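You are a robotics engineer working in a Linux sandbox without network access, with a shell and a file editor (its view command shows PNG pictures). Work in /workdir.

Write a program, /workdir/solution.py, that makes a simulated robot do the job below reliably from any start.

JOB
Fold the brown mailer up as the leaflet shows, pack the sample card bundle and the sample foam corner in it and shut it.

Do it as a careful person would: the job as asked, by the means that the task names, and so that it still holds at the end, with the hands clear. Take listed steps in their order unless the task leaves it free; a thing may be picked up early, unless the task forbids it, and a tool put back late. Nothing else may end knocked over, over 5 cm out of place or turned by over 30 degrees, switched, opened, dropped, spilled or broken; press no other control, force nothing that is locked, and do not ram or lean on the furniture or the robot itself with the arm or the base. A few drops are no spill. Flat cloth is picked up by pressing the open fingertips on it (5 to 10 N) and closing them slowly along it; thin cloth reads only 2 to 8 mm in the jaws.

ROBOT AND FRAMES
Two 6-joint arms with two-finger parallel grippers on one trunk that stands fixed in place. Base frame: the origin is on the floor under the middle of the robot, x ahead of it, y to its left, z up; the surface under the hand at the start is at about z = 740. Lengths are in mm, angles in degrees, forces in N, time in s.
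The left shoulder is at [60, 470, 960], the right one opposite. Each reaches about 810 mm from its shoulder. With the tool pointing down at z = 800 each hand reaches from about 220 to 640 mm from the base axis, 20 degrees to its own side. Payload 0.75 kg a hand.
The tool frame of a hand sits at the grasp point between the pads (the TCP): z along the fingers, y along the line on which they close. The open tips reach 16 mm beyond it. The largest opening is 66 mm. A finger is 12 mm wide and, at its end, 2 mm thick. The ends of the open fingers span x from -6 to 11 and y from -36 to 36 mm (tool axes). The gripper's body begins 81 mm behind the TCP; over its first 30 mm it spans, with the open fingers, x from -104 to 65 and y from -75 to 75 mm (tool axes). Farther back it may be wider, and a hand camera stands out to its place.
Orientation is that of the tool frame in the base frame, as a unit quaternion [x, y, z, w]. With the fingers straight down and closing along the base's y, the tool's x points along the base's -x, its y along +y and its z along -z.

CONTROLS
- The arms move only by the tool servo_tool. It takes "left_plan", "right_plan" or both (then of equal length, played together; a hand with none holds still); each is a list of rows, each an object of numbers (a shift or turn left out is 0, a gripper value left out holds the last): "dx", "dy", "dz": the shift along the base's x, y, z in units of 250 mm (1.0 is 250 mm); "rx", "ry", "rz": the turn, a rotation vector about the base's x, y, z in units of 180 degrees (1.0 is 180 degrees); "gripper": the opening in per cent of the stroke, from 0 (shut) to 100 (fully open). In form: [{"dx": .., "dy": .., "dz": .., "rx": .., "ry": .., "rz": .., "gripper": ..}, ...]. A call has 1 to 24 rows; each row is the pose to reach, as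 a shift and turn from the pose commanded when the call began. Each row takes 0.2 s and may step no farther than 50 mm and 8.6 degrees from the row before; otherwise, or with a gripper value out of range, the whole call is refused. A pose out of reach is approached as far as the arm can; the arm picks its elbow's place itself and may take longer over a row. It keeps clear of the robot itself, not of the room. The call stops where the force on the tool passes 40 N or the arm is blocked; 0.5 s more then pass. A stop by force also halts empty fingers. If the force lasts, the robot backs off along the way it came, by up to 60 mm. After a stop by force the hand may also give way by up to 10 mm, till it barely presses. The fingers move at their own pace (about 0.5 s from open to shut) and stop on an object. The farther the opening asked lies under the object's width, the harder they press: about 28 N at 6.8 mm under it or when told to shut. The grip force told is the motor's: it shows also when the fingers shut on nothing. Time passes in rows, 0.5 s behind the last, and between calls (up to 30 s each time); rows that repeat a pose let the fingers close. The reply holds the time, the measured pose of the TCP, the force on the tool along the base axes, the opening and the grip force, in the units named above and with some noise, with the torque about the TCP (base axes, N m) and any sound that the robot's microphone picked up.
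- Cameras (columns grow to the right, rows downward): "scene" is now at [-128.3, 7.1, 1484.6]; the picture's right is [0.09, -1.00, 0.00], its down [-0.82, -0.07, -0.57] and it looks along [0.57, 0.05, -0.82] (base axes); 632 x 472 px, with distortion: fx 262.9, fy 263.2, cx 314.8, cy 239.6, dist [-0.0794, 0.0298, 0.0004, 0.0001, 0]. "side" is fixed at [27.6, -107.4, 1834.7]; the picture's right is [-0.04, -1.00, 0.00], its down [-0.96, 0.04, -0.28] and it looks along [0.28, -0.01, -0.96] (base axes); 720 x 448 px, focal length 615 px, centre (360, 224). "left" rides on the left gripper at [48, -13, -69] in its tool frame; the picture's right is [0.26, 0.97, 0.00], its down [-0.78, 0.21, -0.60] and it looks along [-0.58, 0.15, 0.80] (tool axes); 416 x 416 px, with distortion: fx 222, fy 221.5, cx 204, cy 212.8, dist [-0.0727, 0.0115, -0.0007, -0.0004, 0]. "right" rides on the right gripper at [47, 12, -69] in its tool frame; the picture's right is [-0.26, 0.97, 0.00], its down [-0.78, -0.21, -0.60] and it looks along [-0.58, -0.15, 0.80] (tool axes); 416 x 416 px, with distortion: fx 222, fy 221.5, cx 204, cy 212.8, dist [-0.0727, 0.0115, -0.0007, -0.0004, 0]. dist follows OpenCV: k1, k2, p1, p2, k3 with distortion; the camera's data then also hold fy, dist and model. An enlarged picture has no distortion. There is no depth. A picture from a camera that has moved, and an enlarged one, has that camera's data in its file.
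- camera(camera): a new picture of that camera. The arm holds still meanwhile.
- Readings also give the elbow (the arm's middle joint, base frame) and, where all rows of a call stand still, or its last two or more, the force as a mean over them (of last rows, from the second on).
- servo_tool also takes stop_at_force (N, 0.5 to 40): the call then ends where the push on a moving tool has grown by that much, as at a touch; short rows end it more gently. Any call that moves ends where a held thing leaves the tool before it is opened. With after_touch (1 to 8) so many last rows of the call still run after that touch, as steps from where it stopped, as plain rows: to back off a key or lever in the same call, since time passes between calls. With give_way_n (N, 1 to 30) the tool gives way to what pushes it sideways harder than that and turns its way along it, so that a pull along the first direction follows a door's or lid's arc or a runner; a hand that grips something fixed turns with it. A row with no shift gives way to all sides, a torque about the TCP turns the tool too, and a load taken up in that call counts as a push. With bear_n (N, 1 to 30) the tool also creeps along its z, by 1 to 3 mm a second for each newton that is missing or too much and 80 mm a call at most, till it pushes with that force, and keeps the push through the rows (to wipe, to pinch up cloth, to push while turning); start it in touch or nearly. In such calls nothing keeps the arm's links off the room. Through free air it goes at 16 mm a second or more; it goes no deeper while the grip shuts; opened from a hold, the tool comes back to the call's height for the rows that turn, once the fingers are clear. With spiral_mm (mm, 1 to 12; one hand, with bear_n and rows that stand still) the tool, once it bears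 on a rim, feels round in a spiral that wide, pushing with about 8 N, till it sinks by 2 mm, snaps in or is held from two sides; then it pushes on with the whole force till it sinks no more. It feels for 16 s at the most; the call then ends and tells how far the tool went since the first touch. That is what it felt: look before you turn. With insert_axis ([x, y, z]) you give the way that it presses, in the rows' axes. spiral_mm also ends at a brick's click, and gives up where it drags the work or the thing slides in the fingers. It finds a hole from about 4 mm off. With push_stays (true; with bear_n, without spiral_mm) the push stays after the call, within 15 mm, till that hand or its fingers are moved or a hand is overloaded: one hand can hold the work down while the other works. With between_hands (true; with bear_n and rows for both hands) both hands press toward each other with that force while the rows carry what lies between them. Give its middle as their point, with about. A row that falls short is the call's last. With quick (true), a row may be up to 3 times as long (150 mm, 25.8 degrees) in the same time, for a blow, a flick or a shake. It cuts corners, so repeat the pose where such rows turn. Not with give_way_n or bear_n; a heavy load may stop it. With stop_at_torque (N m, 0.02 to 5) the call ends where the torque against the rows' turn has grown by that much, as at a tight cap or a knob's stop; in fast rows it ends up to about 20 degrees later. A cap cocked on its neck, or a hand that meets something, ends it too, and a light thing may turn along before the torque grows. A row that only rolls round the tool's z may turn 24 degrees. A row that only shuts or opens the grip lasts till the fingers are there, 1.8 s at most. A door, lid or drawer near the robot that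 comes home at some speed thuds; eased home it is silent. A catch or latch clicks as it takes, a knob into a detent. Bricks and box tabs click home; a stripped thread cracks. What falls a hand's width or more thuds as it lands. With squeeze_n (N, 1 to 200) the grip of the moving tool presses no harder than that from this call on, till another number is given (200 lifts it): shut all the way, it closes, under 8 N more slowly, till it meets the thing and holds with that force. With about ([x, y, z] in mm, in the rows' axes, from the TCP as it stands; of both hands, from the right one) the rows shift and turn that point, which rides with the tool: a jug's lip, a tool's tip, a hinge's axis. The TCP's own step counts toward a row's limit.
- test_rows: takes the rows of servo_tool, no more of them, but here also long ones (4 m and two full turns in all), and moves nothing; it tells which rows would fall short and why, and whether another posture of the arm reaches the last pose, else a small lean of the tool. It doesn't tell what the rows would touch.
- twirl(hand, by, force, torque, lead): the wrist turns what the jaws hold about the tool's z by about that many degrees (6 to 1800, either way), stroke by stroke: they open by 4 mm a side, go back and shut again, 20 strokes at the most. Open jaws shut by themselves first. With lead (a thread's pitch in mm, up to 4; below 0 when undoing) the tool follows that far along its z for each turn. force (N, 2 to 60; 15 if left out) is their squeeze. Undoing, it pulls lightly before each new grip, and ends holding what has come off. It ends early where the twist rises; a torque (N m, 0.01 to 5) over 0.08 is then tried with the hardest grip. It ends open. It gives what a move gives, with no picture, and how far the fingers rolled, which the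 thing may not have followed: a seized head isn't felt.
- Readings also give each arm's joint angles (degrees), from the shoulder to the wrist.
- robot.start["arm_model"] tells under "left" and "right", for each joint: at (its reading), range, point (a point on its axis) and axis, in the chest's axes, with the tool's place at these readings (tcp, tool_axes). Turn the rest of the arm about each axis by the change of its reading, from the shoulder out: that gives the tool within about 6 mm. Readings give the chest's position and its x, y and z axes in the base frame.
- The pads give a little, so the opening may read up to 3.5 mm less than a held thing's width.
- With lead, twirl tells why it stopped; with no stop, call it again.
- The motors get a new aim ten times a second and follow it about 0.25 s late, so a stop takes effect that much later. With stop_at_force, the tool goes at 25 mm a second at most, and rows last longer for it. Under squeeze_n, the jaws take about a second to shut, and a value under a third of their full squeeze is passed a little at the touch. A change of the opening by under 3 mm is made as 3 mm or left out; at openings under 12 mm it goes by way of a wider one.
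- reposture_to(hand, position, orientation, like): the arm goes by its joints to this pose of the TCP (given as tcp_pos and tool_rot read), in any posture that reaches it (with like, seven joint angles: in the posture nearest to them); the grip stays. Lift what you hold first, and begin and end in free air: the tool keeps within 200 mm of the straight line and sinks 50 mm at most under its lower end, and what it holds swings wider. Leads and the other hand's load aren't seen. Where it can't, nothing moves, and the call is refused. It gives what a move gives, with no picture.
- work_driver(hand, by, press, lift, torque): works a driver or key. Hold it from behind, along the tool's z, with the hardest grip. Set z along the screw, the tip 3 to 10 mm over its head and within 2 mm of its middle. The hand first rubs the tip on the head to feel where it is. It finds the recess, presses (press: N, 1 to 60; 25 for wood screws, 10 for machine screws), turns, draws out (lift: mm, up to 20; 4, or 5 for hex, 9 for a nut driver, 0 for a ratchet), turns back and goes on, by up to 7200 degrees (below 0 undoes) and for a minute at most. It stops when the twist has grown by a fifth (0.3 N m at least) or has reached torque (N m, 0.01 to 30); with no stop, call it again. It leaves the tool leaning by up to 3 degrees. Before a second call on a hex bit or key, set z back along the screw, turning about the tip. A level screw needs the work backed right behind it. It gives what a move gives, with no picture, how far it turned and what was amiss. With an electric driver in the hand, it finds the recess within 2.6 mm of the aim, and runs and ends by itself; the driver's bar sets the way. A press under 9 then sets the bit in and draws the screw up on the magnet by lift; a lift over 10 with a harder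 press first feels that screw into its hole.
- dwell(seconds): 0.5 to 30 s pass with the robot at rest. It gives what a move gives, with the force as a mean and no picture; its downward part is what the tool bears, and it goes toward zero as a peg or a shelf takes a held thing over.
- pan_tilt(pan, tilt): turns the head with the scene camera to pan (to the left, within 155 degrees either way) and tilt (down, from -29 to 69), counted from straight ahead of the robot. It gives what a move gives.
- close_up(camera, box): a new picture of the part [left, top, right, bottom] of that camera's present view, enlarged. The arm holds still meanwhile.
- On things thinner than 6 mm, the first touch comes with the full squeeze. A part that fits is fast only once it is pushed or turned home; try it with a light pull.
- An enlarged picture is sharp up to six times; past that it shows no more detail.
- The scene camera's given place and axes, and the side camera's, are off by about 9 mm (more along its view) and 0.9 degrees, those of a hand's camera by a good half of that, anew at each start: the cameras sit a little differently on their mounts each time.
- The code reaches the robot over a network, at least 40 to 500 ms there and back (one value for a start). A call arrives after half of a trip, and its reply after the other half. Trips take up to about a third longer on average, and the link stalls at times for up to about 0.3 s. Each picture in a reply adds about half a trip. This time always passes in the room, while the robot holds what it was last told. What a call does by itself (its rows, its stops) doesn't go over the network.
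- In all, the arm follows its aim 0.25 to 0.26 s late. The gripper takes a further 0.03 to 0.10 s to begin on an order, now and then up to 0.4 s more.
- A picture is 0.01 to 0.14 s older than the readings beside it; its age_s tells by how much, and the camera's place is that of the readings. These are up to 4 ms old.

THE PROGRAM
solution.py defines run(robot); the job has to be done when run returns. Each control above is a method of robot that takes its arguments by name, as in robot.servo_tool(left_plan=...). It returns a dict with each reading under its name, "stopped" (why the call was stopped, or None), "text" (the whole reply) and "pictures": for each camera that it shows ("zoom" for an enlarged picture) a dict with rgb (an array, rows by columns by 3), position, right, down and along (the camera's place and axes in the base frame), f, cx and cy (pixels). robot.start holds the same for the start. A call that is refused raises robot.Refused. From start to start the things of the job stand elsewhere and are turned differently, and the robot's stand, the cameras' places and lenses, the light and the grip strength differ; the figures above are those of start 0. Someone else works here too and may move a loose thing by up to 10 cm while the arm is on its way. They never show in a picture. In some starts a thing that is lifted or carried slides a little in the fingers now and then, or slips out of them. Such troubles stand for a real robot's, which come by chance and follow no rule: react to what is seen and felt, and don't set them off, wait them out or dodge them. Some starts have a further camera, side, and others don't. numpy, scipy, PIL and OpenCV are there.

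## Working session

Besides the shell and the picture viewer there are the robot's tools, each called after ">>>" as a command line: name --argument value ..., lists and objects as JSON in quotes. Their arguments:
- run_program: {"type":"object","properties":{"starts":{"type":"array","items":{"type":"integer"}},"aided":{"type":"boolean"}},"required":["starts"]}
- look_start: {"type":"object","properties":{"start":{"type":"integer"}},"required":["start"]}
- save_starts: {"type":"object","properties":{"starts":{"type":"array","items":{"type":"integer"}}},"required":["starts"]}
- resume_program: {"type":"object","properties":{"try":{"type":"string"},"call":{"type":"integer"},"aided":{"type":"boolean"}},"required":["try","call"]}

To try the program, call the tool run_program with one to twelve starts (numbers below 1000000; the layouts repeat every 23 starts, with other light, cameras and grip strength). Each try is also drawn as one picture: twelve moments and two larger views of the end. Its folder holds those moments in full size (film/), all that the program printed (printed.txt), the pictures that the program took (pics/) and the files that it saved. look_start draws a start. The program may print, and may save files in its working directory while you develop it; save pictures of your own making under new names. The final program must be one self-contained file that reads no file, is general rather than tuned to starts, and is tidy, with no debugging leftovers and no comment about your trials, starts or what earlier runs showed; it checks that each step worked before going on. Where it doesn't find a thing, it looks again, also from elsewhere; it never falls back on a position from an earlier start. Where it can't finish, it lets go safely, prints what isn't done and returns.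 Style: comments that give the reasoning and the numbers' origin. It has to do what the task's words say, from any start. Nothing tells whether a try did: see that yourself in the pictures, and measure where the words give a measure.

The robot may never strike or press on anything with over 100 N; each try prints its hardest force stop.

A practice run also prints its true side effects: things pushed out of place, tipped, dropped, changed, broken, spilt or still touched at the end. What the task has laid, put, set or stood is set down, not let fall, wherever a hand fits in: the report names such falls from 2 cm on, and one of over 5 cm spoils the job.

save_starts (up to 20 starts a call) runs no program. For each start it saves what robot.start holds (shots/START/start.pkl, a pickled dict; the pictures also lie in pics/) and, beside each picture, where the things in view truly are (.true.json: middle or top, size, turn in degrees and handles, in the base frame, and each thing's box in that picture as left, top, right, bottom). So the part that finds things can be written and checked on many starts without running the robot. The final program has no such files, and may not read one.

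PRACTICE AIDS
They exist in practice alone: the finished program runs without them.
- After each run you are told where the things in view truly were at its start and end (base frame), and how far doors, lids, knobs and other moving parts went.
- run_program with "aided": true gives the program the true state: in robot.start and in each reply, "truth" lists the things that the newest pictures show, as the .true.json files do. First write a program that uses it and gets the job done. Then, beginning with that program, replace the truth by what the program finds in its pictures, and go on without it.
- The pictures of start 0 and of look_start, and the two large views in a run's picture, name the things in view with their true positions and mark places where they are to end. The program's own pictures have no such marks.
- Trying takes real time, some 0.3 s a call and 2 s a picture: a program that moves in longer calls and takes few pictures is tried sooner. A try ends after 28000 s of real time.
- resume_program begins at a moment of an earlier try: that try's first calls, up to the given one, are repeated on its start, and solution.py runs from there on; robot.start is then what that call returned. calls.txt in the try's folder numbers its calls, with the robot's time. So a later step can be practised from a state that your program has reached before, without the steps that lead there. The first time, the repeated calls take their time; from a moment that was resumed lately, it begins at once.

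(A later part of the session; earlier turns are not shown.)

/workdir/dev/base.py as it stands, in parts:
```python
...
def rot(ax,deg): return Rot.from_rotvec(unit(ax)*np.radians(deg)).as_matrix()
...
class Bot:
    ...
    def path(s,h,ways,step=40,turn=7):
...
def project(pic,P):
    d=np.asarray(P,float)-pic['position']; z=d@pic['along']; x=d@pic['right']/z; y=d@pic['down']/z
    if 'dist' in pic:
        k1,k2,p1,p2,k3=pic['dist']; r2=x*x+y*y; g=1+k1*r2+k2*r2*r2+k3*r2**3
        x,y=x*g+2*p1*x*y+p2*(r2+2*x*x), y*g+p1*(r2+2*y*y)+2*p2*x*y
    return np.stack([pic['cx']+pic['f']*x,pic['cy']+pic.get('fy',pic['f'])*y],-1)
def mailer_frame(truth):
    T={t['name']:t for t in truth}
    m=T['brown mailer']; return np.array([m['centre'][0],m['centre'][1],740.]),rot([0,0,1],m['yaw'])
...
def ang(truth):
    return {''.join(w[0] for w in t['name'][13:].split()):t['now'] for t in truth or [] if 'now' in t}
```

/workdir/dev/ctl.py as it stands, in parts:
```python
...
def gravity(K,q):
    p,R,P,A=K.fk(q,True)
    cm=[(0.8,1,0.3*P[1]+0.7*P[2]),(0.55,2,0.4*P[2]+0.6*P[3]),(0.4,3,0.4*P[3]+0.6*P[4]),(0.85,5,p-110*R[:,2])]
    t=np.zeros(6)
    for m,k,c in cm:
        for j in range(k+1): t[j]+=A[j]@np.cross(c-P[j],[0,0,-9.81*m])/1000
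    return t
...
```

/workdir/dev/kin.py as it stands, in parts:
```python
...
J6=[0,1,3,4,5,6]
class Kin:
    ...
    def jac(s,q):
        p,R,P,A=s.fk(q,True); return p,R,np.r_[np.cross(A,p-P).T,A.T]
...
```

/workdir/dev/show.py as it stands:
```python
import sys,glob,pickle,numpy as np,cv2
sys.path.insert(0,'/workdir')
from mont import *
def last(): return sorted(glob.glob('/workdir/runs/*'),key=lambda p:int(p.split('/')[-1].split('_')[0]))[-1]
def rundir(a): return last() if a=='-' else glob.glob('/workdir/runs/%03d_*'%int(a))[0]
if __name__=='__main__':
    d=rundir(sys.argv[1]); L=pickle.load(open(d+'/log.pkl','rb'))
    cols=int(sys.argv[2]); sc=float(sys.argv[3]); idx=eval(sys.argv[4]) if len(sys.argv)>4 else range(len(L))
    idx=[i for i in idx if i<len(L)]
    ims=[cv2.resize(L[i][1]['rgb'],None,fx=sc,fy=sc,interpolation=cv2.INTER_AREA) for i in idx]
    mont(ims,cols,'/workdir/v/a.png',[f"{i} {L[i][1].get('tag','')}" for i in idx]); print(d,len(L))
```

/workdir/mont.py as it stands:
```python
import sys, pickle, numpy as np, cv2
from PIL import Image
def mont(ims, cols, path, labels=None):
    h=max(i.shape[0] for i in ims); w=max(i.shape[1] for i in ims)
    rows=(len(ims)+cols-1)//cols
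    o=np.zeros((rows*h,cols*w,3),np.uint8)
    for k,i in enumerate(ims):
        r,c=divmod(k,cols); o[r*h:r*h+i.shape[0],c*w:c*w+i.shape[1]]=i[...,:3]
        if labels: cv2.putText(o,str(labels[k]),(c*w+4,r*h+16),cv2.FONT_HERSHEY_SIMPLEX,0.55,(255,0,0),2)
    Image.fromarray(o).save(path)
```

>>> run_program --starts '[12,3]' --aided true

```text
start 12: the program ran to its end; ended at 152 s after 109 calls; force stops 0; side effects: none; picture: runs/016_start12/film.png
truly, at the start (base frame, mm): brown mailer middle [387.0, 130.0, 741.0], turned -88.0 degrees; sample card bundle middle [391.0, 453.0, 748.0], turned 55.0 degrees; brown mailer inside top [391.0, 130.0, 743.0], turned -88.0 degrees; sample foam corner middle [531.0, -172.0, 748.0], turned 33.0 degrees; brown mailer right wall top middle [391.0, -30.0, 741.0], turned to 0.0 degrees (shut 90.0, open 0.0); brown mailer right inner wall middle [392.0, -64.0, 741.0], turned to 0.0 degrees (shut 90.0, open 0.0); brown mailer right outer wall middle [391.0, 5.0, 741.0], turned to -0.0 degrees (shut 90.0, open 0.0); brown mailer right front ear middle [304.0, 13.0, 741.0], turned to -0.0 degrees (shut 90.0, open 0.0); brown mailer right back ear middle [477.0, 18.0, 741.0], turned to 0.0 degrees (shut 90.0, open 0.0); brown mailer front wall middle [300.0, 128.0, 741.0], turned to 0.0 degrees (shut 90.0, open 0.0); brown mailer back wall middle [475.0, 132.0, 741.0], turned to -0.0 degrees (shut 90.0, open 0.0); brown mailer left wall top middle [383.0, 290.0, 741.0], turned to 0.0 degrees (shut 90.0, open 0.0); brown mailer left outer wall middle [384.0, 255.0, 741.0], turned to -0.0 degrees (shut 90.0, open 0.0); brown mailer left inner wall middle [382.0, 324.0, 741.0], turned to 0.0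 degrees (shut 90.0, open 0.0); brown mailer left front ear middle [298.0, 243.0, 741.0], turned to -0.0 degrees (shut 90.0, open 0.0); brown mailer right lid wing middle [565.0, 30.0, 741.0], turned to 0.0 degrees (shut 90.0, open 0.0)
truly, at the end (base frame, mm): brown mailer middle [387.0, 130.0, 741.0], turned -88.0 degrees; sample card bundle middle [391.0, 453.0, 748.0], turned 55.0 degrees; brown mailer inside top [391.0, 130.0, 743.0], turned -88.0 degrees; sample foam corner middle [531.0, -172.0, 748.0], turned 33.0 degrees; brown mailer left inner wall middle [382.0, 324.0, 741.0], turned to 0.0 degrees (shut 90.0, open 0.0); brown mailer left wall top middle [383.0, 290.0, 741.0], turned to 0.0 degrees (shut 90.0, open 0.0); brown mailer left front ear middle [298.0, 243.0, 741.0], turned to -0.0 degrees (shut 90.0, open 0.0); brown mailer left outer wall middle [384.0, 255.0, 741.0], turned to -0.0 degrees (shut 90.0, open 0.0); brown mailer left back ear middle [471.0, 247.0, 741.0], turned to 0.0 degrees (shut 90.0, open 0.0); brown mailer front wall middle [300.0, 128.0, 741.0], turned to 0.0 degrees (shut 90.0, open 0.0); brown mailer left lid wing middle [559.0, 240.0, 741.0], turned to 0.0 degrees (shut 90.0, open 0.0); brown mailer back wall middle [475.0, 132.0, 741.0], turned to -0.0 degrees (shut 90.0, open 0.0); brown mailer right inner wall middle [392.0, -64.0, 741.0], turned to 0.0 degrees (shut 90.0, open 0.0); brown mailer lid middle [562.0, 135.0, 741.0], turned to -0.0 degrees (shut 90.0, open 0.0); brown mailer right wall top middle [391.0, -30.0, 741.0], turned to 0.0 degrees (shut 90.0, open 0.0); brown mailer right front ear middle [304.0, 13.0, 741.0], turned to -0.0 degrees (shut 90.0, open 0.0)
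truly, parts that move: brown mailer right wall top turns from 90 (shut) to 0 (open) degrees: 0 at the start, 0 to 0 on the way, 0 at the end; brown mailer right inner wall turns from 90 (shut) to 0 (open) degrees: 0 at the start, 0 to 0 on the way, 0 at the end; brown mailer right outer wall turns from 90 (shut) to 0 (open) degrees: -0 at the start, -0 to -0 on the way, -0 at the end; brown mailer right front ear turns from 90 (shut) to 0 (open) degrees: -0 at the start, -0 to -0 on the way, -0 at the end; brown mailer right back ear turns from 90 (shut) to 0 (open) degrees: 0 at the start, 0 to 0 on the way, 0 at the end; brown mailer front wall turns from 90 (shut) to 0 (open) degrees: 0 at the start, 0 to 0 on the way, 0 at the end; brown mailer back wall turns from 90 (shut) to 0 (open) degrees: -0 at the start, -0 to -0 on the way, -0 at the end; brown mailer left wall top turns from 90 (shut) to 0 (open) degrees: 0 at the start, 0 to 0 on the way, 0 at the end
[387. 130. 740.] [[ 0.  1.  0.]
 [-1.  0.  0.]
 [ 0.  0.  1.]]

start 3: the program ran to its end; ended at 133 s after 109 calls; force stops 0; side effects: none; picture: runs/016_start3/film.png
truly, at the start (base frame, mm): brown mailer middle [372.0, 7.0, 741.0], turned -53.0 degrees; sample card bundle middle [593.0, 298.0, 748.0], turned -44.0 degrees; brown mailer inside top [375.0, 9.0, 743.0], turned -53.0 degrees; sample foam corner middle [356.0, -371.0, 748.0], turned -116.0 degrees; brown mailer right front ear middle [372.0, -137.0, 741.0], turned to -0.0 degrees (shut 90.0, open 0.0); brown mailer front wall middle [302.0, -46.0, 741.0], turned to 0.0 degrees (shut 90.0, open 0.0); brown mailer right outer wall middle [448.0, -93.0, 741.0], turned to -0.0 degrees (shut 90.0, open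 0.0); brown mailer right wall top middle [469.0, -120.0, 741.0], turned to 0.0 degrees (shut 90.0, open 0.0); brown mailer right inner wall middle [489.0, -148.0, 741.0], turned to 0.0 degrees (shut 90.0, open 0.0); brown mailer left front ear middle [234.0, 46.0, 741.0], turned to -0.0 degrees (shut 90.0, open 0.0); brown mailer right back ear middle [511.0, -32.0, 741.0], turned to 0.0 degrees (shut 90.0, open 0.0); brown mailer back wall middle [442.0, 60.0, 741.0], turned to -0.0 degrees (shut 90.0, open 0.0); brown mailer left outer wall middle [297.0, 107.0, 741.0], turned to -0.0 degrees (shut 90.0, open 0.0); brown mailer left wall top middle [276.0, 135.0, 741.0], turned to 0.0 degrees (shut 90.0, open 0.0)
truly, at the end (base frame, mm): brown mailer middle [372.0, 7.0, 741.0], turned -53.0 degrees; sample card bundle middle [593.0, 298.0, 748.0], turned -44.0 degrees; brown mailer inside top [375.0, 9.0, 743.0], turned -53.0 degrees; sample foam corner middle [356.0, -371.0, 748.0], turned -116.0 degrees; brown mailer left inner wall middle [255.0, 162.0, 741.0], turned to 0.0 degrees (shut 90.0, open 0.0); brown mailer left lid wing middle [448.0, 196.0, 741.0], turned to 0.0 degrees (shut 90.0, open 0.0); brown mailer left back ear middle [372.0, 151.0, 741.0], turned to 0.0 degrees (shut 90.0, open 0.0); brown mailer left wall top middle [276.0, 135.0, 741.0], turned to 0.0 degrees (shut 90.0, open 0.0); brown mailer right front ear middle [372.0, -137.0, 741.0], turned to -0.0 degrees (shut 90.0, open 0.0); brown mailer left outer wall middle [297.0, 107.0, 741.0], turned to -0.0 degrees (shut 90.0, open 0.0); brown mailer right inner wall middle [489.0, -148.0, 741.0], turned to 0.0 degrees (shut 90.0, open 0.0); brown mailer right wall top middle [469.0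, -120.0, 741.0], turned to 0.0 degrees (shut 90.0, open 0.0); brown mailer right outer wall middle [448.0, -93.0, 741.0], turned to -0.0 degrees (shut 90.0, open 0.0); brown mailer front wall middle [302.0, -46.0, 741.0], turned to 0.0 degrees (shut 90.0, open 0.0); brown mailer lid middle [511.0, 112.0, 741.0], turned to -0.0 degrees (shut 90.0, open 0.0); brown mailer left front ear middle [234.0, 46.0, 741.0], turned to -0.0 degrees (shut 90.0, open 0.0)
truly, parts that move: brown mailer right front ear turns from 90 (shut) to 0 (open) degrees: -0 at the start, -0 to -0 on the way, -0 at the end; brown mailer front wall turns from 90 (shut) to 0 (open) degrees: 0 at the start, 0 to 0 on the way, 0 at the end; brown mailer right outer wall turns from 90 (shut) to 0 (open) degrees: -0 at the start, -0 to -0 on the way, -0 at the end; brown mailer right wall top turns from 90 (shut) to 0 (open) degrees: 0 at the start, 0 to 0 on the way, 0 at the end; brown mailer right inner wall turns from 90 (shut) to 0 (open) degrees: 0 at the start, 0 to 0 on the way, 0 at the end; brown mailer left front ear turns from 90 (shut) to 0 (open) degrees: -0 at the start, -0 to -0 on the way, -0 at the end; brown mailer right back ear turns from 90 (shut) to 0 (open) degrees: 0 at the start, 0 to 0 on the way, 0 at the end; brown mailer back wall turns from 90 (shut) to 0 (open) degrees: -0 at the start, -0 to -0 on the way, -0 at the end
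[372.   7. 740.] [[ 0.6  0.8  0. ]
 [-0.8  0.6  0. ]
 [ 0.   0.   1. ]]
```

```bash
cd /workdir; sed -i "s/def rundir(a): .*/def rundir(a):\n    if a=='-': return last()\n    n,_,s=str(a).partition(':'); return sorted(glob.glob('\/workdir\/runs\/%03d_start%s'%(int(n),s or '*')))[0]/" dev/show.py; python3 dev/show.py 16:12 4 0.8 "[1,2,3,4,5,6,7,8,26,28,30,31]"
```

```text
/workdir/runs/016_start12 51
```

View /workdir/v/a.png

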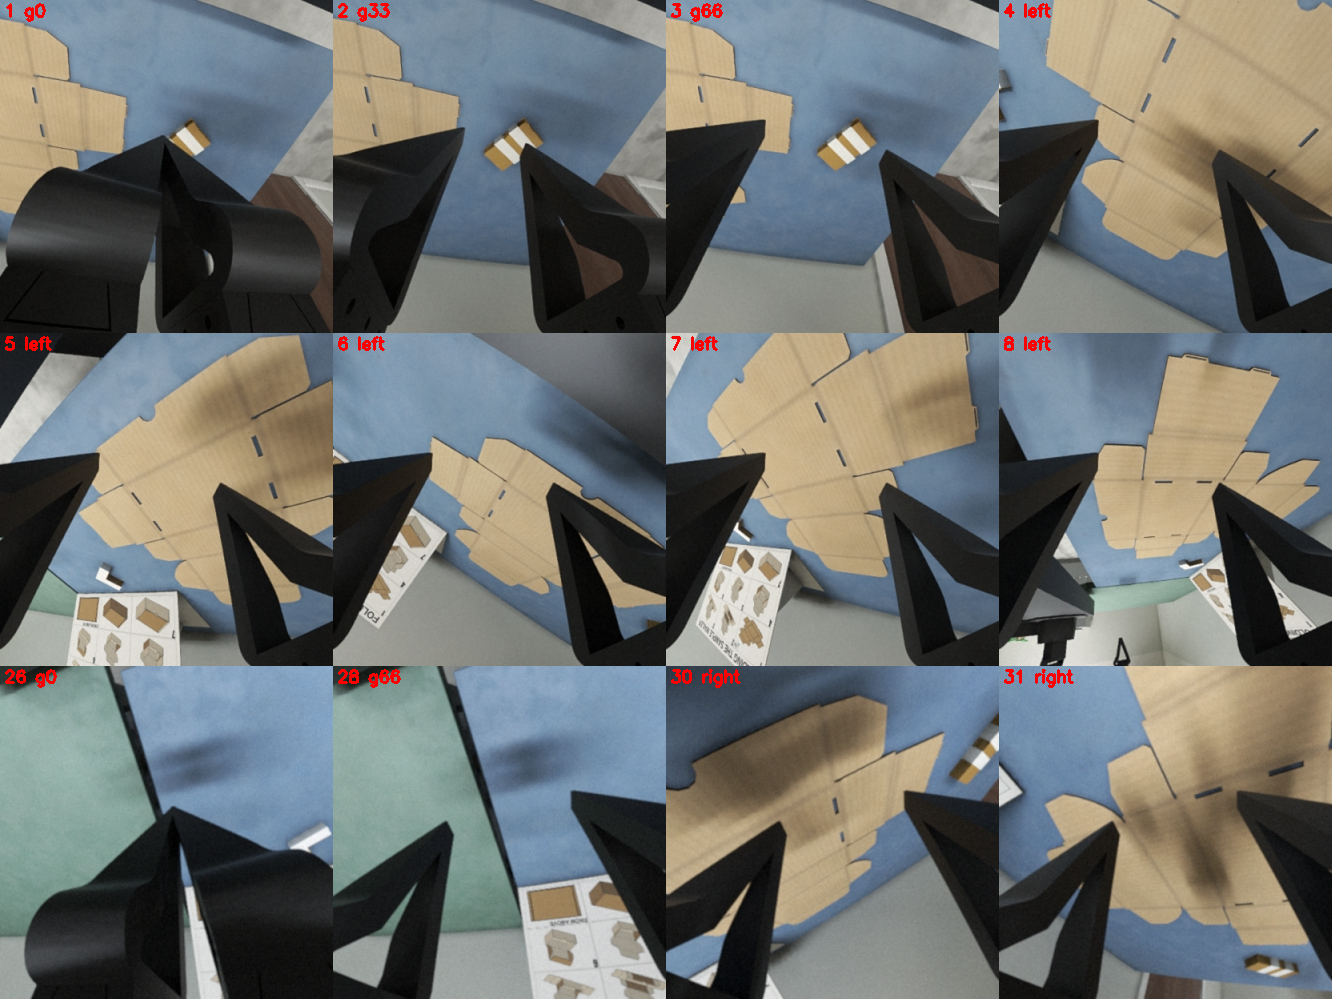

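```bash
cd /workdir; cat > dev/see.py <<'E'
from base import *
T=2.8
def arcpts(cx,cy,r,a0,a1,n): return [(cx+r*np.cos(a),cy+r*np.sin(a)) for a in np.radians(np.linspace(a0,a1,n))]
def build():
    P={}
    def add(name,parent,point,out,poly,cut):
        P[name]=dict(parent=parent,point=np.array([*point,T/2]),axis=np.cross([*out,0],[0,0,1.]),poly=np.array(poly,float),cut=cut)
    add('base',None,(0,0),(1,0),[(-93.2,-56.6),(93.2,-56.6),(93.2,56.6),(-93.2,56.6)],[])
    add('fw','base',(0,-56.6),(0,-1),[(-90,-56.6),(-90,-119)]+arcpts(0,-119,11,180,0,5)+[(90,-119),(90,-56.6)],range(1,7))
    add('bw','base',(0,56.6),(0,1),[(90,56.6),(90,119.5),(-90,119.5),(-90,56.6)],[])
    add('l','bw',(0,119.5),(0,1),[(82,119.5),(82,229),(-82,229),(-82,119.5)],[])
    add('tf','l',(0,229),(0,1),[(78,229)]+arcpts(58,267,20,0,90,4)+arcpts(-58,267,20,90,180,4)+[(-78,229)],range(0,9))
    for s,n in ((1,'r'),(-1,'l')):
        def side(name,parent,x,poly,cut): add(n+name,parent,(s*x,0),(s,0),[(s*a,b) for a,b in poly],cut)
        side('ow','base',93.2,[(93.2,-58),(156.3,-58),(156.3,58),(93.2,58)],[0,2])
        side('wt',n+'ow',156.3,[(156.3,-54),(163.1,-54),(163.1,54),(156.3,54)],[])
        side('iw',n+'wt',163.1,[(163.1,-54),(225.4,-51),(225.4,-42),(225.4,-18),(225.4,18),(225.4,42),(225.4,51),(163.1,54)],[0,1,3,5,6])
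        for t,w in ((-1,'f'),(1,'b')):
            side(w+'e',w+'w',90,[(90,t*59.5),(143,t*59.5),(143,t*101),(118,t*115),(90,t*117)],[0,1,2,3])
        side('lw','l',82,[(82,121.5),(100,126),(116,136),(129,151),(137,168),(137,203),(82,223)],range(6))
    return P
PANELS=build(); NAMES=list(PANELS)
def place(ang):
    out={}
    for n,p in PANELS.items():
        if p['parent'] is None: out[n]=(np.eye(3),np.zeros(3)); continue
        R,t=out[p['parent']]; Q=rot(p['axis'],ang.get(n,0))
        out[n]=(R@Q,t+R@(p['point']-Q@p['point']))
    return out
def samples(step=4):
    S=[]
    for k,(n,p) in enumerate(PANELS.items()):
        q=p['poly']; sg=np.sign(np.sum(q[:,0]*np.roll(q[:,1],-1)-q[:,1]*np.roll(q[:,0],-1)))
        for i in range(len(q)):
            a,b=q[i],q[(i+1)%len(q)]; L=np.linalg.norm(b-a); m=max(1,int(L/step)); t=(b-a)/L
            for u in (np.arange(m)+0.5)/m: S.append([k,i in p['cut'],*(a+(b-a)*u),sg*t[1],-sg*t[0],i])
    return np.array(S,float)
S=samples()
def flat_outline():
    s=S[S[:,1]>0]; o=s[:,2:4]+5*s[:,4:6]; keep=np.ones(len(s),bool)
    for p in PANELS.values():
        c=p['poly'].astype(np.float32)
        keep&=np.array([cv2.pointPolygonTest(c,tuple(map(float,x)),False)<0 for x in o])
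    return s[keep]
def signals(pic):
    im=cv2.GaussianBlur(pic['rgb'].astype(np.float32),(0,0),0.7); tot=im.sum(2)
    brown=(im[...,0]-im[...,2])/(tot+60)
    dark=cv2.morphologyEx((tot<150).astype(np.uint8),cv2.MORPH_OPEN,np.ones((5,5),np.uint8))
    return brown,cv2.dilate(dark,np.ones((5,5),np.uint8)).astype(np.float32)
def moved(pic,x):
    Q=Rot.from_rotvec(x[3:6]).as_matrix(); o=dict(pic); o['position']=pic['position']+x[:3]
    for k in ('right','down','along'): o[k]=Q@pic[k]
    return o
def ortho(pic):
    R=Rot.from_matrix(np.c_[pic['right'],pic['down'],pic['along']]).as_matrix(); o=dict(pic); o['right'],o['down'],o['along']=R.T; return o
def remap(a,u): return cv2.remap(a,u[...,0].astype(np.float32),u[...,1].astype(np.float32),cv2.INTER_LINEAR,borderMode=cv2.BORDER_REPLICATE)
def search(pic,sig,P,N,rng):
    u=project(pic,P); z=(P-pic['position'])@pic['along']; t=project(pic,P+np.cross([0,0,1.],N))-u; n=np.c_[t[:,1],-t[:,0]]; n/=np.linalg.norm(n,axis=1)[:,None]
    n*=np.sign(((project(pic,P+N)-u)*n).sum(1))[:,None]
    h,w=sig[0].shape; d=np.arange(-rng,rng+0.1,0.5); q=u[:,None]+n[:,None]*d[:,None]
    v=remap(sig[0],q); g=v[:,:-6]-v[:,6:]; dk=remap(sig[1],q)[:,3:-3]; q=q[:,3:-3]; d=d[3:-3]
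    g=g*(dk<0.1)*((q>2)&(q<[w-3,h-3])).all(2)
    i=np.clip((np.minimum(g,0.25)*(1-0.3*np.abs(d)/rng)+0.1*g).argmax(1),2,len(d)-3); r=np.arange(len(i)); gg=np.stack([g[r,i+k] for k in range(-2,3)],1).clip(0)**4+1e-9
    off=d[i]+0.5*(gg@np.arange(-2,3))/gg.sum(1)
    lat=np.linalg.norm(P-pic['position'],axis=1)
    ok=(g[r,i]>0.07)&(z>0.55*lat)&(g[r,i-2]>0)&(g[r,i+2]>0)
    return u+n*off[:,None],n,ok
def pnp(pic,P,N,ranges=(30,30,20,12,8,5,4),x=None,prior=(15,0.06)):
    sig=signals(pic); x=np.zeros(6) if x is None else x.copy(); E=np.diag([.1]*3+[1e-3]*3); W0=np.diag([prior[0]**-2.]*3+[prior[1]**-2.]*3)
    for rng in ranges:
        m,n,ok=search(moved(pic,x),sig,P,N,rng)
        for it in range(4):
            f=lambda x:((project(moved(pic,x),P[ok])-m[ok])*n[ok]).sum(1)
            e=f(x); J=np.stack([(f(x+d)-e)/d.sum() for d in E],1); c=max(rng/(4+2*it),0.5); w=1/(1+(e/c)**2)/c**2/4
            A=J.T@(J*w[:,None])+W0; x-=np.linalg.solve(A,J.T@(w*e)+W0@x)
    return x,e,ok,m,n,A
E
cat > dev/t1.py <<'E'
import sys; sys.path.insert(0,'/workdir/dev')
from see import *
from show import *
d=rundir(sys.argv[1]); L=pickle.load(open(d+'/log.pkl','rb'))
O,M=mailer_frame(L[0][1]['truth']); s=flat_outline()
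P=O+np.c_[s[:,2:4],np.full(len(s),T)]@M.T; N=np.c_[s[:,4:6],np.zeros(len(s))]@M.T
ims=[];res=[]
for i,(c,p) in enumerate(L):
    if p.get('tag') not in ('left','right'): continue
    p=ortho(p); x,e,ok,m,n,A=pnp(p,P,N); q=moved(p,x)
    Rt=Rot.from_quat(p['state'][c+'_tool_rot']).as_matrix(); tp=np.array(p['state'][c+'_tcp_pos'])
    dt=q['position']+Rot.from_rotvec(x[3:]).apply(tp-p['position'])-tp
    print(i,c,ok.sum(),(abs(e)<1).sum(),'cam',x[:3],'rot',np.degrees(x[3:]),'tcp',dt,'tool',np.degrees(x[3:])@Rt)
    im=p['rgb'].copy()
    for u in project(q,P)[ok]: cv2.circle(im,tuple(map(int,u+.5)),1,(255,0,0),-1)
    ims.append(im); res.append((c,p,x,ok,e,m,n,A))
pickle.dump(res,open(d+'/pnp.pkl','wb'))
mont([cv2.resize(i,None,fx=.6,fy=.6,interpolation=cv2.INTER_AREA) for i in ims[::2]],6,'/workdir/v/a.png')
E
python3 dev/t1.py 16:12
```

```text
4 left 169 157 cam [-5.2  1.5 -3.2] rot [-0.2 -2.2 -0.6] tcp [-2.3  0.7 -1.6] tool [ 0.7 -1.9  1.2]
5 left 222 214 cam [-1.2  0.3 -3.6] rot [-0.6 -2.4 -0.5] tcp [ 1.3 -0.6 -1.9] tool [-1.3 -1.9  1.2]
6 left 277 269 cam [-5.2 -2.5 -2.5] rot [ 0.1 -0.8 -1.3] tcp [-4.4 -3.8 -1.6] tool [ 0.4 -0.2  1.4]
7 left 251 231 cam [-3.6  2.6 -4.3] rot [ 0.3 -3.   0.1] tcp [-0.3  2.9 -2.7] tool [-2.  -1.9  1.2]
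8 left 308 290 cam [-1.2 -0.4 -0.8] rot [ 0.1 -2.8 -0.4] tcp [ 0.8 -0.4  0.2] tool [-2.6  0.1  1.2]
9 left 244 231 cam [-2.9  3.2 -5.3] rot [ 1.3 -2.8  0.5] tcp [-0.1  4.7 -4.4] tool [-2.5 -1.4  1.2]
10 left 252 246 cam [-1.6 -0.2 -4.7] rot [ 0.6 -2.7  0.4] tcp [ 1.7  0.9 -3.1] tool [-0.9 -2.4  1.1]
11 left 207 203 cam [-2.8  1.1 -3.7] rot [ 0.1 -2.9  0.2] tcp [-0.1  1.2 -3.1] tool [-2.6 -0.7  1.1]
12 left 160 156 cam [-6.5  2.7 -3.8] rot [-0.5 -2.6 -0.4] tcp [-2.9  1.8 -2.4] tool [ 1.  -2.1  1.3]
13 left 155 141 cam [-3.7 -2.5 -2.1] rot [-0.5 -1.4 -1.6] tcp [-3.6 -4.5 -0.4] tool [-0.9 -1.5  1.3]
14 left 93 88 cam [-2.  -3.1 -1.8] rot [-0.5 -2.4 -0.6] tcp [-0.  -4.  -0.3] tool [-2.2 -1.   1. ]
15 left 189 182 cam [-1.5 -0.1 -1.5] rot [-0.5 -2.7 -0.4] tcp [ 0.7 -0.6 -0.9] tool [-2.6 -0.   1.1]
16 left 163 155 cam [-3.1  1.1 -2. ] rot [-0.1 -2.1 -1. ] tcp [-1.5 -0.1  0.5] tool [-0.  -1.9  1.4]
17 left 109 99 cam [-2.9 -2.  -1.7] rot [-0.2 -1.9 -1.1] tcp [-1.6 -3.2  0. ] tool [-1.4 -1.4  1.1]
18 left 264 246 cam [-3.5  1.9 -4.1] rot [-0.4 -2.4 -0.6] tcp [-0.5  1.  -2.4] tool [-0.4 -2.2  1.1]
19 left 133 127 cam [-1.  -0.9 -4.1] rot [-0.9 -2.2 -0.9] tcp [ 0.4 -2.5 -1.7] tool [-1.1 -2.   1.2]
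20 left 203 193 cam [-2.6  2.2 -2. ] rot [ 0.5 -2.8 -0. ] tcp [-0.2  2.7 -0.9] tool [-2.6 -0.7  1.1]
21 left 145 143 cam [-3.  -1.  -4.1] rot [-0.3 -1.2 -1.3] tcp [-1.6 -2.7 -2.9] tool [ 0.  -1.4  1.1]
22 left 126 119 cam [-4.9 -3.1 -2.7] rot [ 0.2 -1.5 -0.9] tcp [-3.3 -3.8 -1.1] tool [-0.3 -1.5  0.8]
23 left 238 222 cam [-3.3  2.1 -5.5] rot [ 0.5 -2.8  0.2] tcp [ 0.4  2.9 -4. ] tool [-0.4 -2.6  1.2]
24 left 233 229 cam [-4.5  4.3 -6.1] rot [ 1.9 -2.3  0.5] tcp [-1.8  6.8 -5.1] tool [-1.9 -2.1  1.2]
25 left 133 131 cam [-3.3 -0.7 -3.4] rot [-0.2 -1.6 -1.1] tcp [-1.5 -1.9 -1.9] tool [ 0.  -1.5  1.1]
29 right 239 225 cam [ 2.3 -2.9  0.6] rot [ 0.7 -2.4  1. ] tcp [ 4.2 -1.2  3.4] tool [ 1.6 -2.2 -0.3]
30 right 202 200 cam [-6.5 -0.3 -4.5] rot [ 0.3 -2.   0.5] tcp [-5.   0.6 -2.1] tool [-0.6 -1.6 -1.2]
31 right 185 169 cam [ 2.7  0.2 -2.1] rot [ 0.1 -2.5  0.4] tcp [ 5.3  0.5 -0.6] tool [ 2.5 -0.5 -0.3]
32 right 164 153 cam [-0.2 -1.4 -7.3] rot [-0.4 -2.   1. ] tcp [ 0.7 -0.9 -5.9] tool [ 1.2 -0.9 -1.7]
33 right 196 169 cam [ 0.3 -2.8 -5.1] rot [-1.2 -1.4  1.3] tcp [ 0.2 -3.4 -5.9] tool [ 1.4  0.9 -1.5]
34 right 237 223 cam [-6.5 -0.5 -9.6] rot [-1.5 -1.6  0.7] tcp [-5.1 -1.8 -9.5] tool [ 1.8 -0.7 -1.3]
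35 right 222 206 cam [ 2.8  0.8 -6.2] rot [-0.5 -2.   0.8] tcp [ 3.6  0.7 -6.2] tool [ 1.7  0.2 -1.4]
36 right 178 163 cam [1.  0.8 0.6] rot [ 0.2 -2.3  1. ] tcp [2.1 1.8 2.7] tool [ 1.9 -1.2 -1. ]
37 right 137 122 cam [ 0.9  1.5 -1.2] rot [-0.3 -2.1  0.4] tcp [ 2.5  1.4 -0.3] tool [ 2.  -0.2 -0.8]
38 right 238 231 cam [ 4.   1.7 -4.4] rot [-0.2 -2.   1.3] tcp [ 4.4  2.1 -3.8] tool [ 1.6 -0.2 -1.8]
39 right 179 168 cam [ 3.6  0.8 -3.1] rot [-0.1 -2.   1.3] tcp [ 4.1  1.4 -2.1] tool [ 1.5 -0.5 -1.7]
40 right 139 127 cam [-1.5 -1.5 -2.7] rot [-0.1 -2.2  1. ] tcp [-0.3 -0.6 -0.6] tool [ 1.1 -1.5 -1.4]
41 right 248 238 cam [-3.1 -1.7 -8.1] rot [-0.6 -1.8  1.2] tcp [-2.2 -1.4 -7.1] tool [ 1.  -0.6 -1.9]
42 right 301 280 cam [ 7.7 -1.7 -1.2] rot [ 0.9 -2.2  1.3] tcp [9.3 0.1 0.8] tool [ 2.1 -1.5 -0.8]
43 right 161 153 cam [-3.6 -3.2 -6.6] rot [-0.3 -2.4  1. ] tcp [-1.5 -2.5 -4.4] tool [ 0.8 -1.9 -1.6]
44 right 185 176 cam [ 4.  -0.1 -5.5] rot [-0.  -1.7  1.6] tcp [ 3.7  0.8 -4.6] tool [ 0.9 -0.4 -2.1]
45 right 207 193 cam [3.9 1.4 0.8] rot [ 0.7 -2.2  1.8] tcp [4.4 3.5 3.2] tool [ 1.9 -1.8 -1.3]
46 right 178 164 cam [ 3.   2.9 -3.6] rot [-0.5 -2.1  0.5] tcp [ 4.3  2.6 -3.6] tool [ 1.8  0.4 -1.1]
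47 right 284 263 cam [ 2.9  3.2 -4.7] rot [-0.8 -2.2  0.2] tcp [ 5.2  2.4 -5.7] tool [ 2.   1.1 -0.4]
48 right 200 183 cam [ 3.6  1.3 -0.4] rot [ 0.6 -2.   1.8] tcp [3.6 3.1 1.8] tool [ 1.5 -1.6 -1.6]
49 right 256 235 cam [ 3.  -0.5 -5.9] rot [-0.5 -2.6  0.4] tcp [ 6.2 -1.1 -5.9] tool [ 2.6 -0.   0. ]
50 right 178 165 cam [-2.8 -1.7 -8.4] rot [-0.8 -2.3  0.1] tcp [-0.3 -2.5 -7.7] tool [ 2.  -1.1 -0.7]
```

View /workdir/v/a.png

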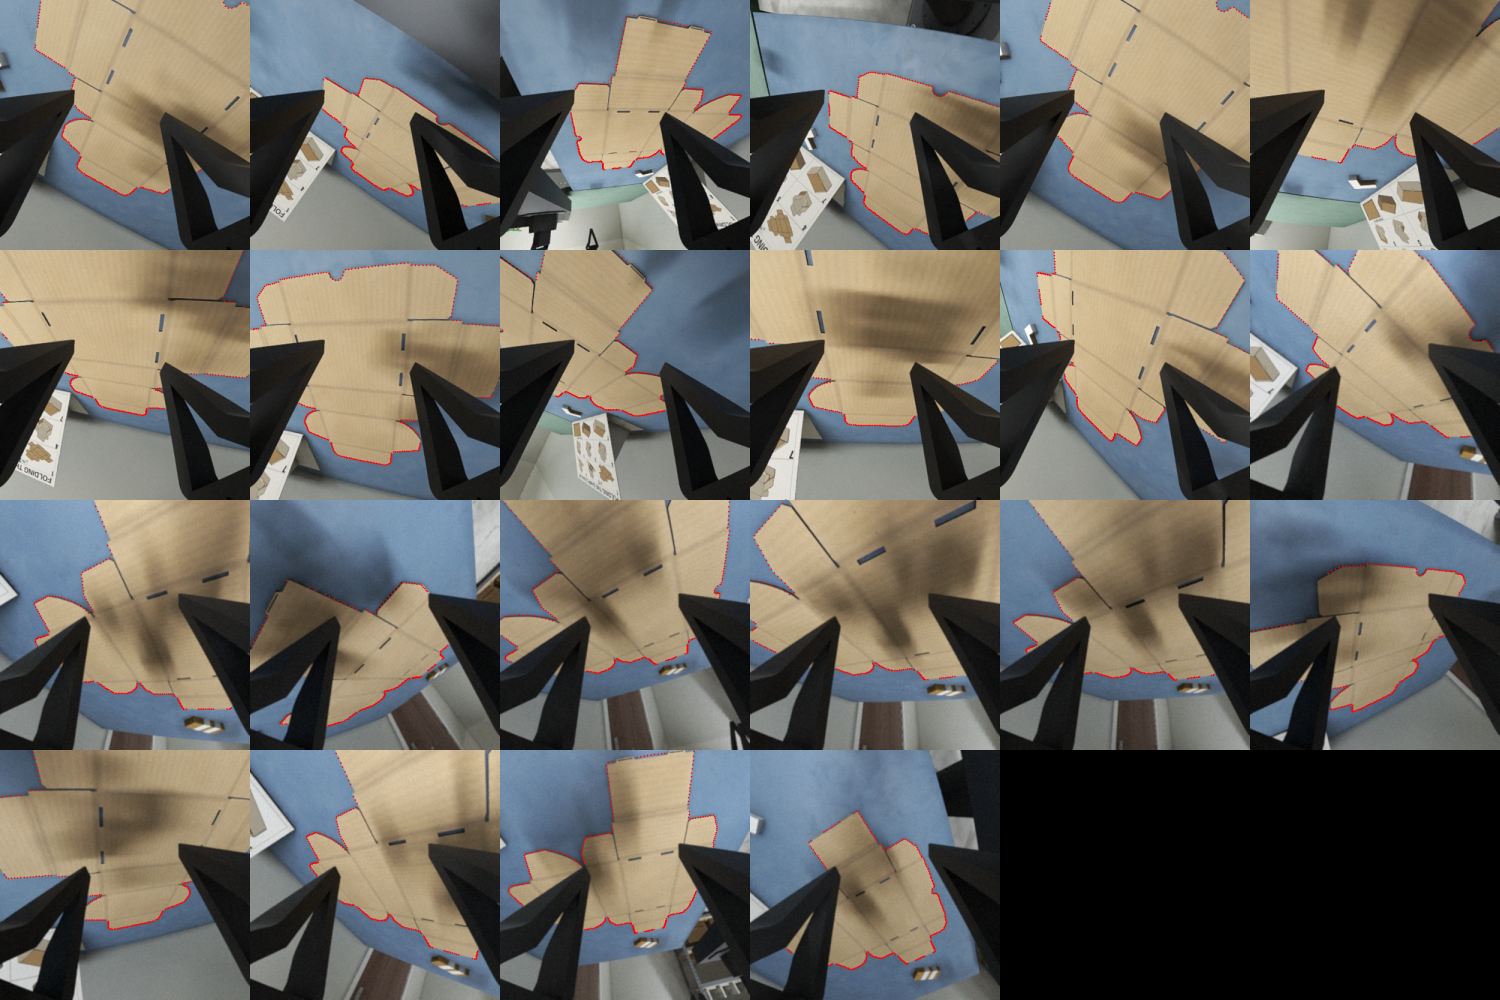

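```bash
cd /workdir; python3 dev/t1.py 16:3 >/dev/null; cat > dev/t2.py <<'E'
import sys; sys.path.insert(0,'/workdir/dev')
from see import *
from ctl import *
from show import *
from scipy.optimize import least_squares
np.set_printoptions(precision=2,suppress=True,linewidth=200)
for st in (12,3):
  res=pickle.load(open(rundir('16:%d'%st)+'/pnp.pkl','rb')); s0=pickle.load(open('/workdir/shots/%d/start.pkl'%st,'rb'))
  for h in H:
    K=Kin(s0['arm_model'][h],np.array(s0['chest position'])); D=[]
    for c,p,x,ok,e,m,n,A in res:
        if c!=h or (abs(e)<1).mean()<0.8: continue
        q=np.radians(np.array(p['state'][h+'_joint angles'])[J6]); pp,R,J=K.jac(q); r=p['position']-pp
        Jc=J.copy(); Jc[:3]+=np.cross(J[3:].T,r).T
        sk=lambda v:np.cross(np.eye(3),v)
        Jm=np.zeros((6,6)); Jm[:3,:3]=R; Jm[3:,3:]=R
        Jb=np.eye(6); Jb[:3,3:]=-sk(p['position']-K.pt[1])
        C=np.linalg.inv(A)+np.diag([.5]*3+[.002]*3)**2
        D.append((x,Jc,Jm,Jb,gravity(K,q),np.linalg.cholesky(np.linalg.inv(C)).T,q))
    for name in ('m+q','m+q+g','m+q+b','m+q+g+b'):
        X=[];Y=[];X0=[]
        for x,Jc,Jm,Jb,g,Wt,q in D:
            B=[Jm*([1]*3+[np.pi/180]*3),Jc*np.pi/180]; pr=[3]*3+[.4]*3+[2]*6
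            if 'g' in name: B.append((Jc*g*np.pi/180)[:,1:5]); pr+=[.3,.3,2,2]
            if 'b' in name: B.append(Jb*([1]*3+[np.pi/180]*3)); pr+=[3]*3+[.5]*3
            B=np.hstack(B); X0.append(B); X.append(Wt@B); Y.append(Wt@x)
        th=np.linalg.lstsq(np.vstack(X+[np.diag(1/np.array(pr))]),np.r_[np.hstack(Y),np.zeros(len(pr))],rcond=None)[0]
        E=np.array([d[0]-B@th for d,B in zip(D,X0)])*([1]*3+[180/np.pi]*3)
        print(st,h,len(D),name,'rms',E.std(0),'\n     ',th[:6],th[6:12],th[12:])
E
python3 dev/t2.py
```

```text
12 left 22 m+q rms [1.13 2.18 1.12 0.39 0.2  0.19] 
      [ 1.35 -0.23  1.17 -0.91 -0.56 -0.  ] [ 0.18 -0.55  1.16  0.07 -2.13 -1.21] []
12 left 22 m+q+g rms [1.07 2.22 0.98 0.38 0.18 0.18] 
      [ 1.18 -0.12  1.61 -0.77 -0.51 -0.02] [ 0.24 -1.12  0.96 -0.09 -2.16 -1.03] [0.06 0.08 0.11 0.64]
12 left 22 m+q+b rms [1.   1.21 0.48 0.19 0.13 0.13] 
      [-0.29  1.6  -0.48 -0.61 -0.27  0.02] [-0.43  0.3   0.22  0.13 -1.88 -1.65] [-8.74 -2.22 -1.11  0.1  -0.48  0.03]
12 left 22 m+q+g+b rms [0.99 1.21 0.5  0.19 0.13 0.13] 
      [-0.25  1.58 -0.39 -0.6  -0.25  0.02] [-0.43  0.42  0.1   0.11 -1.92 -1.64] [-0.    0.04  0.1   0.13 -8.75 -2.28 -0.9   0.03 -0.53  0.03]
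12 right 22 m+q rms [1.11 0.56 0.99 0.15 0.15 0.1 ] 
      [ 2.47 -6.41  3.05  0.03 -0.34  0.1 ] [ 0.99  0.01 -0.02 -2.2  -0.76  0.64] []
12 right 22 m+q+g rms [1.09 0.58 0.94 0.15 0.15 0.1 ] 
      [ 2.45 -6.32  3.2   0.01 -0.35  0.1 ] [ 0.98  0.46 -0.59 -2.21 -0.77  0.64] [-0.05  0.15  0.18  0.17]
12 right 22 m+q+b rms [0.98 0.51 0.94 0.1  0.11 0.09] 
      [ 1.85 -5.91  4.15  0.21 -0.36  0.11] [ 1.08 -0.2  -0.17 -2.35 -0.76  0.77] [ 1.27 -2.31  1.44 -0.13  0.45  0.07]
12 right 22 m+q+g+b rms [0.95 0.52 0.88 0.1  0.11 0.09] 
      [ 1.89 -5.8   4.41  0.18 -0.36  0.11] [ 1.09  0.44 -0.73 -2.36 -0.85  0.79] [-0.05  0.13 -0.    0.21  1.27 -2.55  2.34 -0.1   0.42  0.07]
3 left 22 m+q rms [0.87 1.1  1.17 0.14 0.17 0.1 ] 
      [ 5.47 -4.59 -6.69 -0.06  0.15  0.15] [-0.48 -0.07  0.14  0.4   0.55 -2.28] []
3 left 22 m+q+g rms [0.86 1.11 1.19 0.14 0.16 0.1 ] 
      [ 5.52 -4.66 -6.84 -0.08  0.13  0.16] [-0.49  0.13  0.04  0.43  0.57 -2.31] [-0.02  0.02 -0.01 -0.18]
3 left 22 m+q+b rms [0.85 0.58 1.07 0.12 0.16 0.11] 
      [ 6.17 -4.76 -6.45  0.06  0.01  0.13] [-0.16 -0.66  0.63  0.5   0.54 -2.06] [ 4.09 -0.23  0.07  0.35  0.01  0.01]
3 left 22 m+q+g+b rms [0.83 0.54 1.04 0.11 0.16 0.12] 
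      [ 6.21 -4.73 -6.72  0.04 -0.01  0.13] [-0.16 -0.92  0.74  0.54  0.59 -2.07] [ 0.01 -0.01  0.01 -0.42  4.41 -0.55 -0.58  0.42  0.03  0.01]
3 right 22 m+q rms [1.07 1.03 0.89 0.2  0.15 0.14] 
      [-4.27  2.38  3.01 -0.64 -0.18 -0.05] [-0.15  1.12 -1.7  -0.96  2.64 -0.37] []
3 right 22 m+q+g rms [1.05 1.   0.88 0.21 0.13 0.13] 
      [-4.13  2.51  2.29 -0.6  -0.24 -0.05] [-0.16  1.72 -1.94 -0.95  2.64 -0.41] [-0.05  0.04 -0.48  0.07]
3 right 22 m+q+b rms [1.01 0.52 0.78 0.13 0.13 0.12] 
      [-3.59  2.93  4.03 -0.51 -0.29 -0.05] [ 0.13  0.92 -1.17 -1.01  2.44 -0.13] [ 4.12 -0.09  1.62  0.13  0.13  0.01]
3 right 22 m+q+g+b rms [0.95 0.48 0.77 0.13 0.13 0.12] 
      [-3.62  3.    4.33 -0.5  -0.29 -0.06] [ 0.1   1.63 -1.71 -1.02  2.33 -0.16] [-0.05  0.12 -0.04  0.27  3.57 -0.43  3.02  0.23  0.08  0.01]
```

```bash
cd /workdir; cat > dev/t3.py <<'E'
import sys; sys.path.insert(0,'/workdir/dev')
from see import *
from show import *
L=pickle.load(open(rundir('16:12')+'/log.pkl','rb')); ims=[]
for i in (1,2,3,26,27,28):
    c,p=L[i]; st=p['state']; R=Rot.from_quat(st[c+'_tool_rot']).as_matrix(); t=np.array(st[c+'_tcp_pos']); g=st[c+'_gripper_width']; print(g,(p['position']-t)@R)
    for s in (-1,1):
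        if g<5 and s>0: continue
        u=project(p,[t+R@[8,s*g/2,15]])[0]; x,y=u.astype(int)
        im=cv2.resize((255*(p['rgb'][y-35:y+45,x-40:x+40]/255.)**0.6).astype(np.uint8),None,fx=3.5,fy=3.5,interpolation=cv2.INTER_CUBIC)
        for P in ([8,s*g/2,15],[-3,s*g/2,15],[8,s*(g/2+2),15]):
            v=(project(p,[t+R@P])[0]-[x-40,y-35]+.5)*3.5; cv2.circle(im,tuple(map(int,v)),2,(255,0,0),-1)
        ims.append(im)
mont(ims,5,'/workdir/v/a.png')
E
python3 dev/t3.py
```

```text
0.0 [ 47.3 -13.2 -69.8]
33.0 [ 47.5 -13.4 -69.7]
66.1 [ 47.5 -13.4 -69.9]
0.0 [ 46.6  12.3 -69. ]
33.0 [ 46.5  12.2 -69. ]
66.1 [ 46.6  12.4 -69.1]
```

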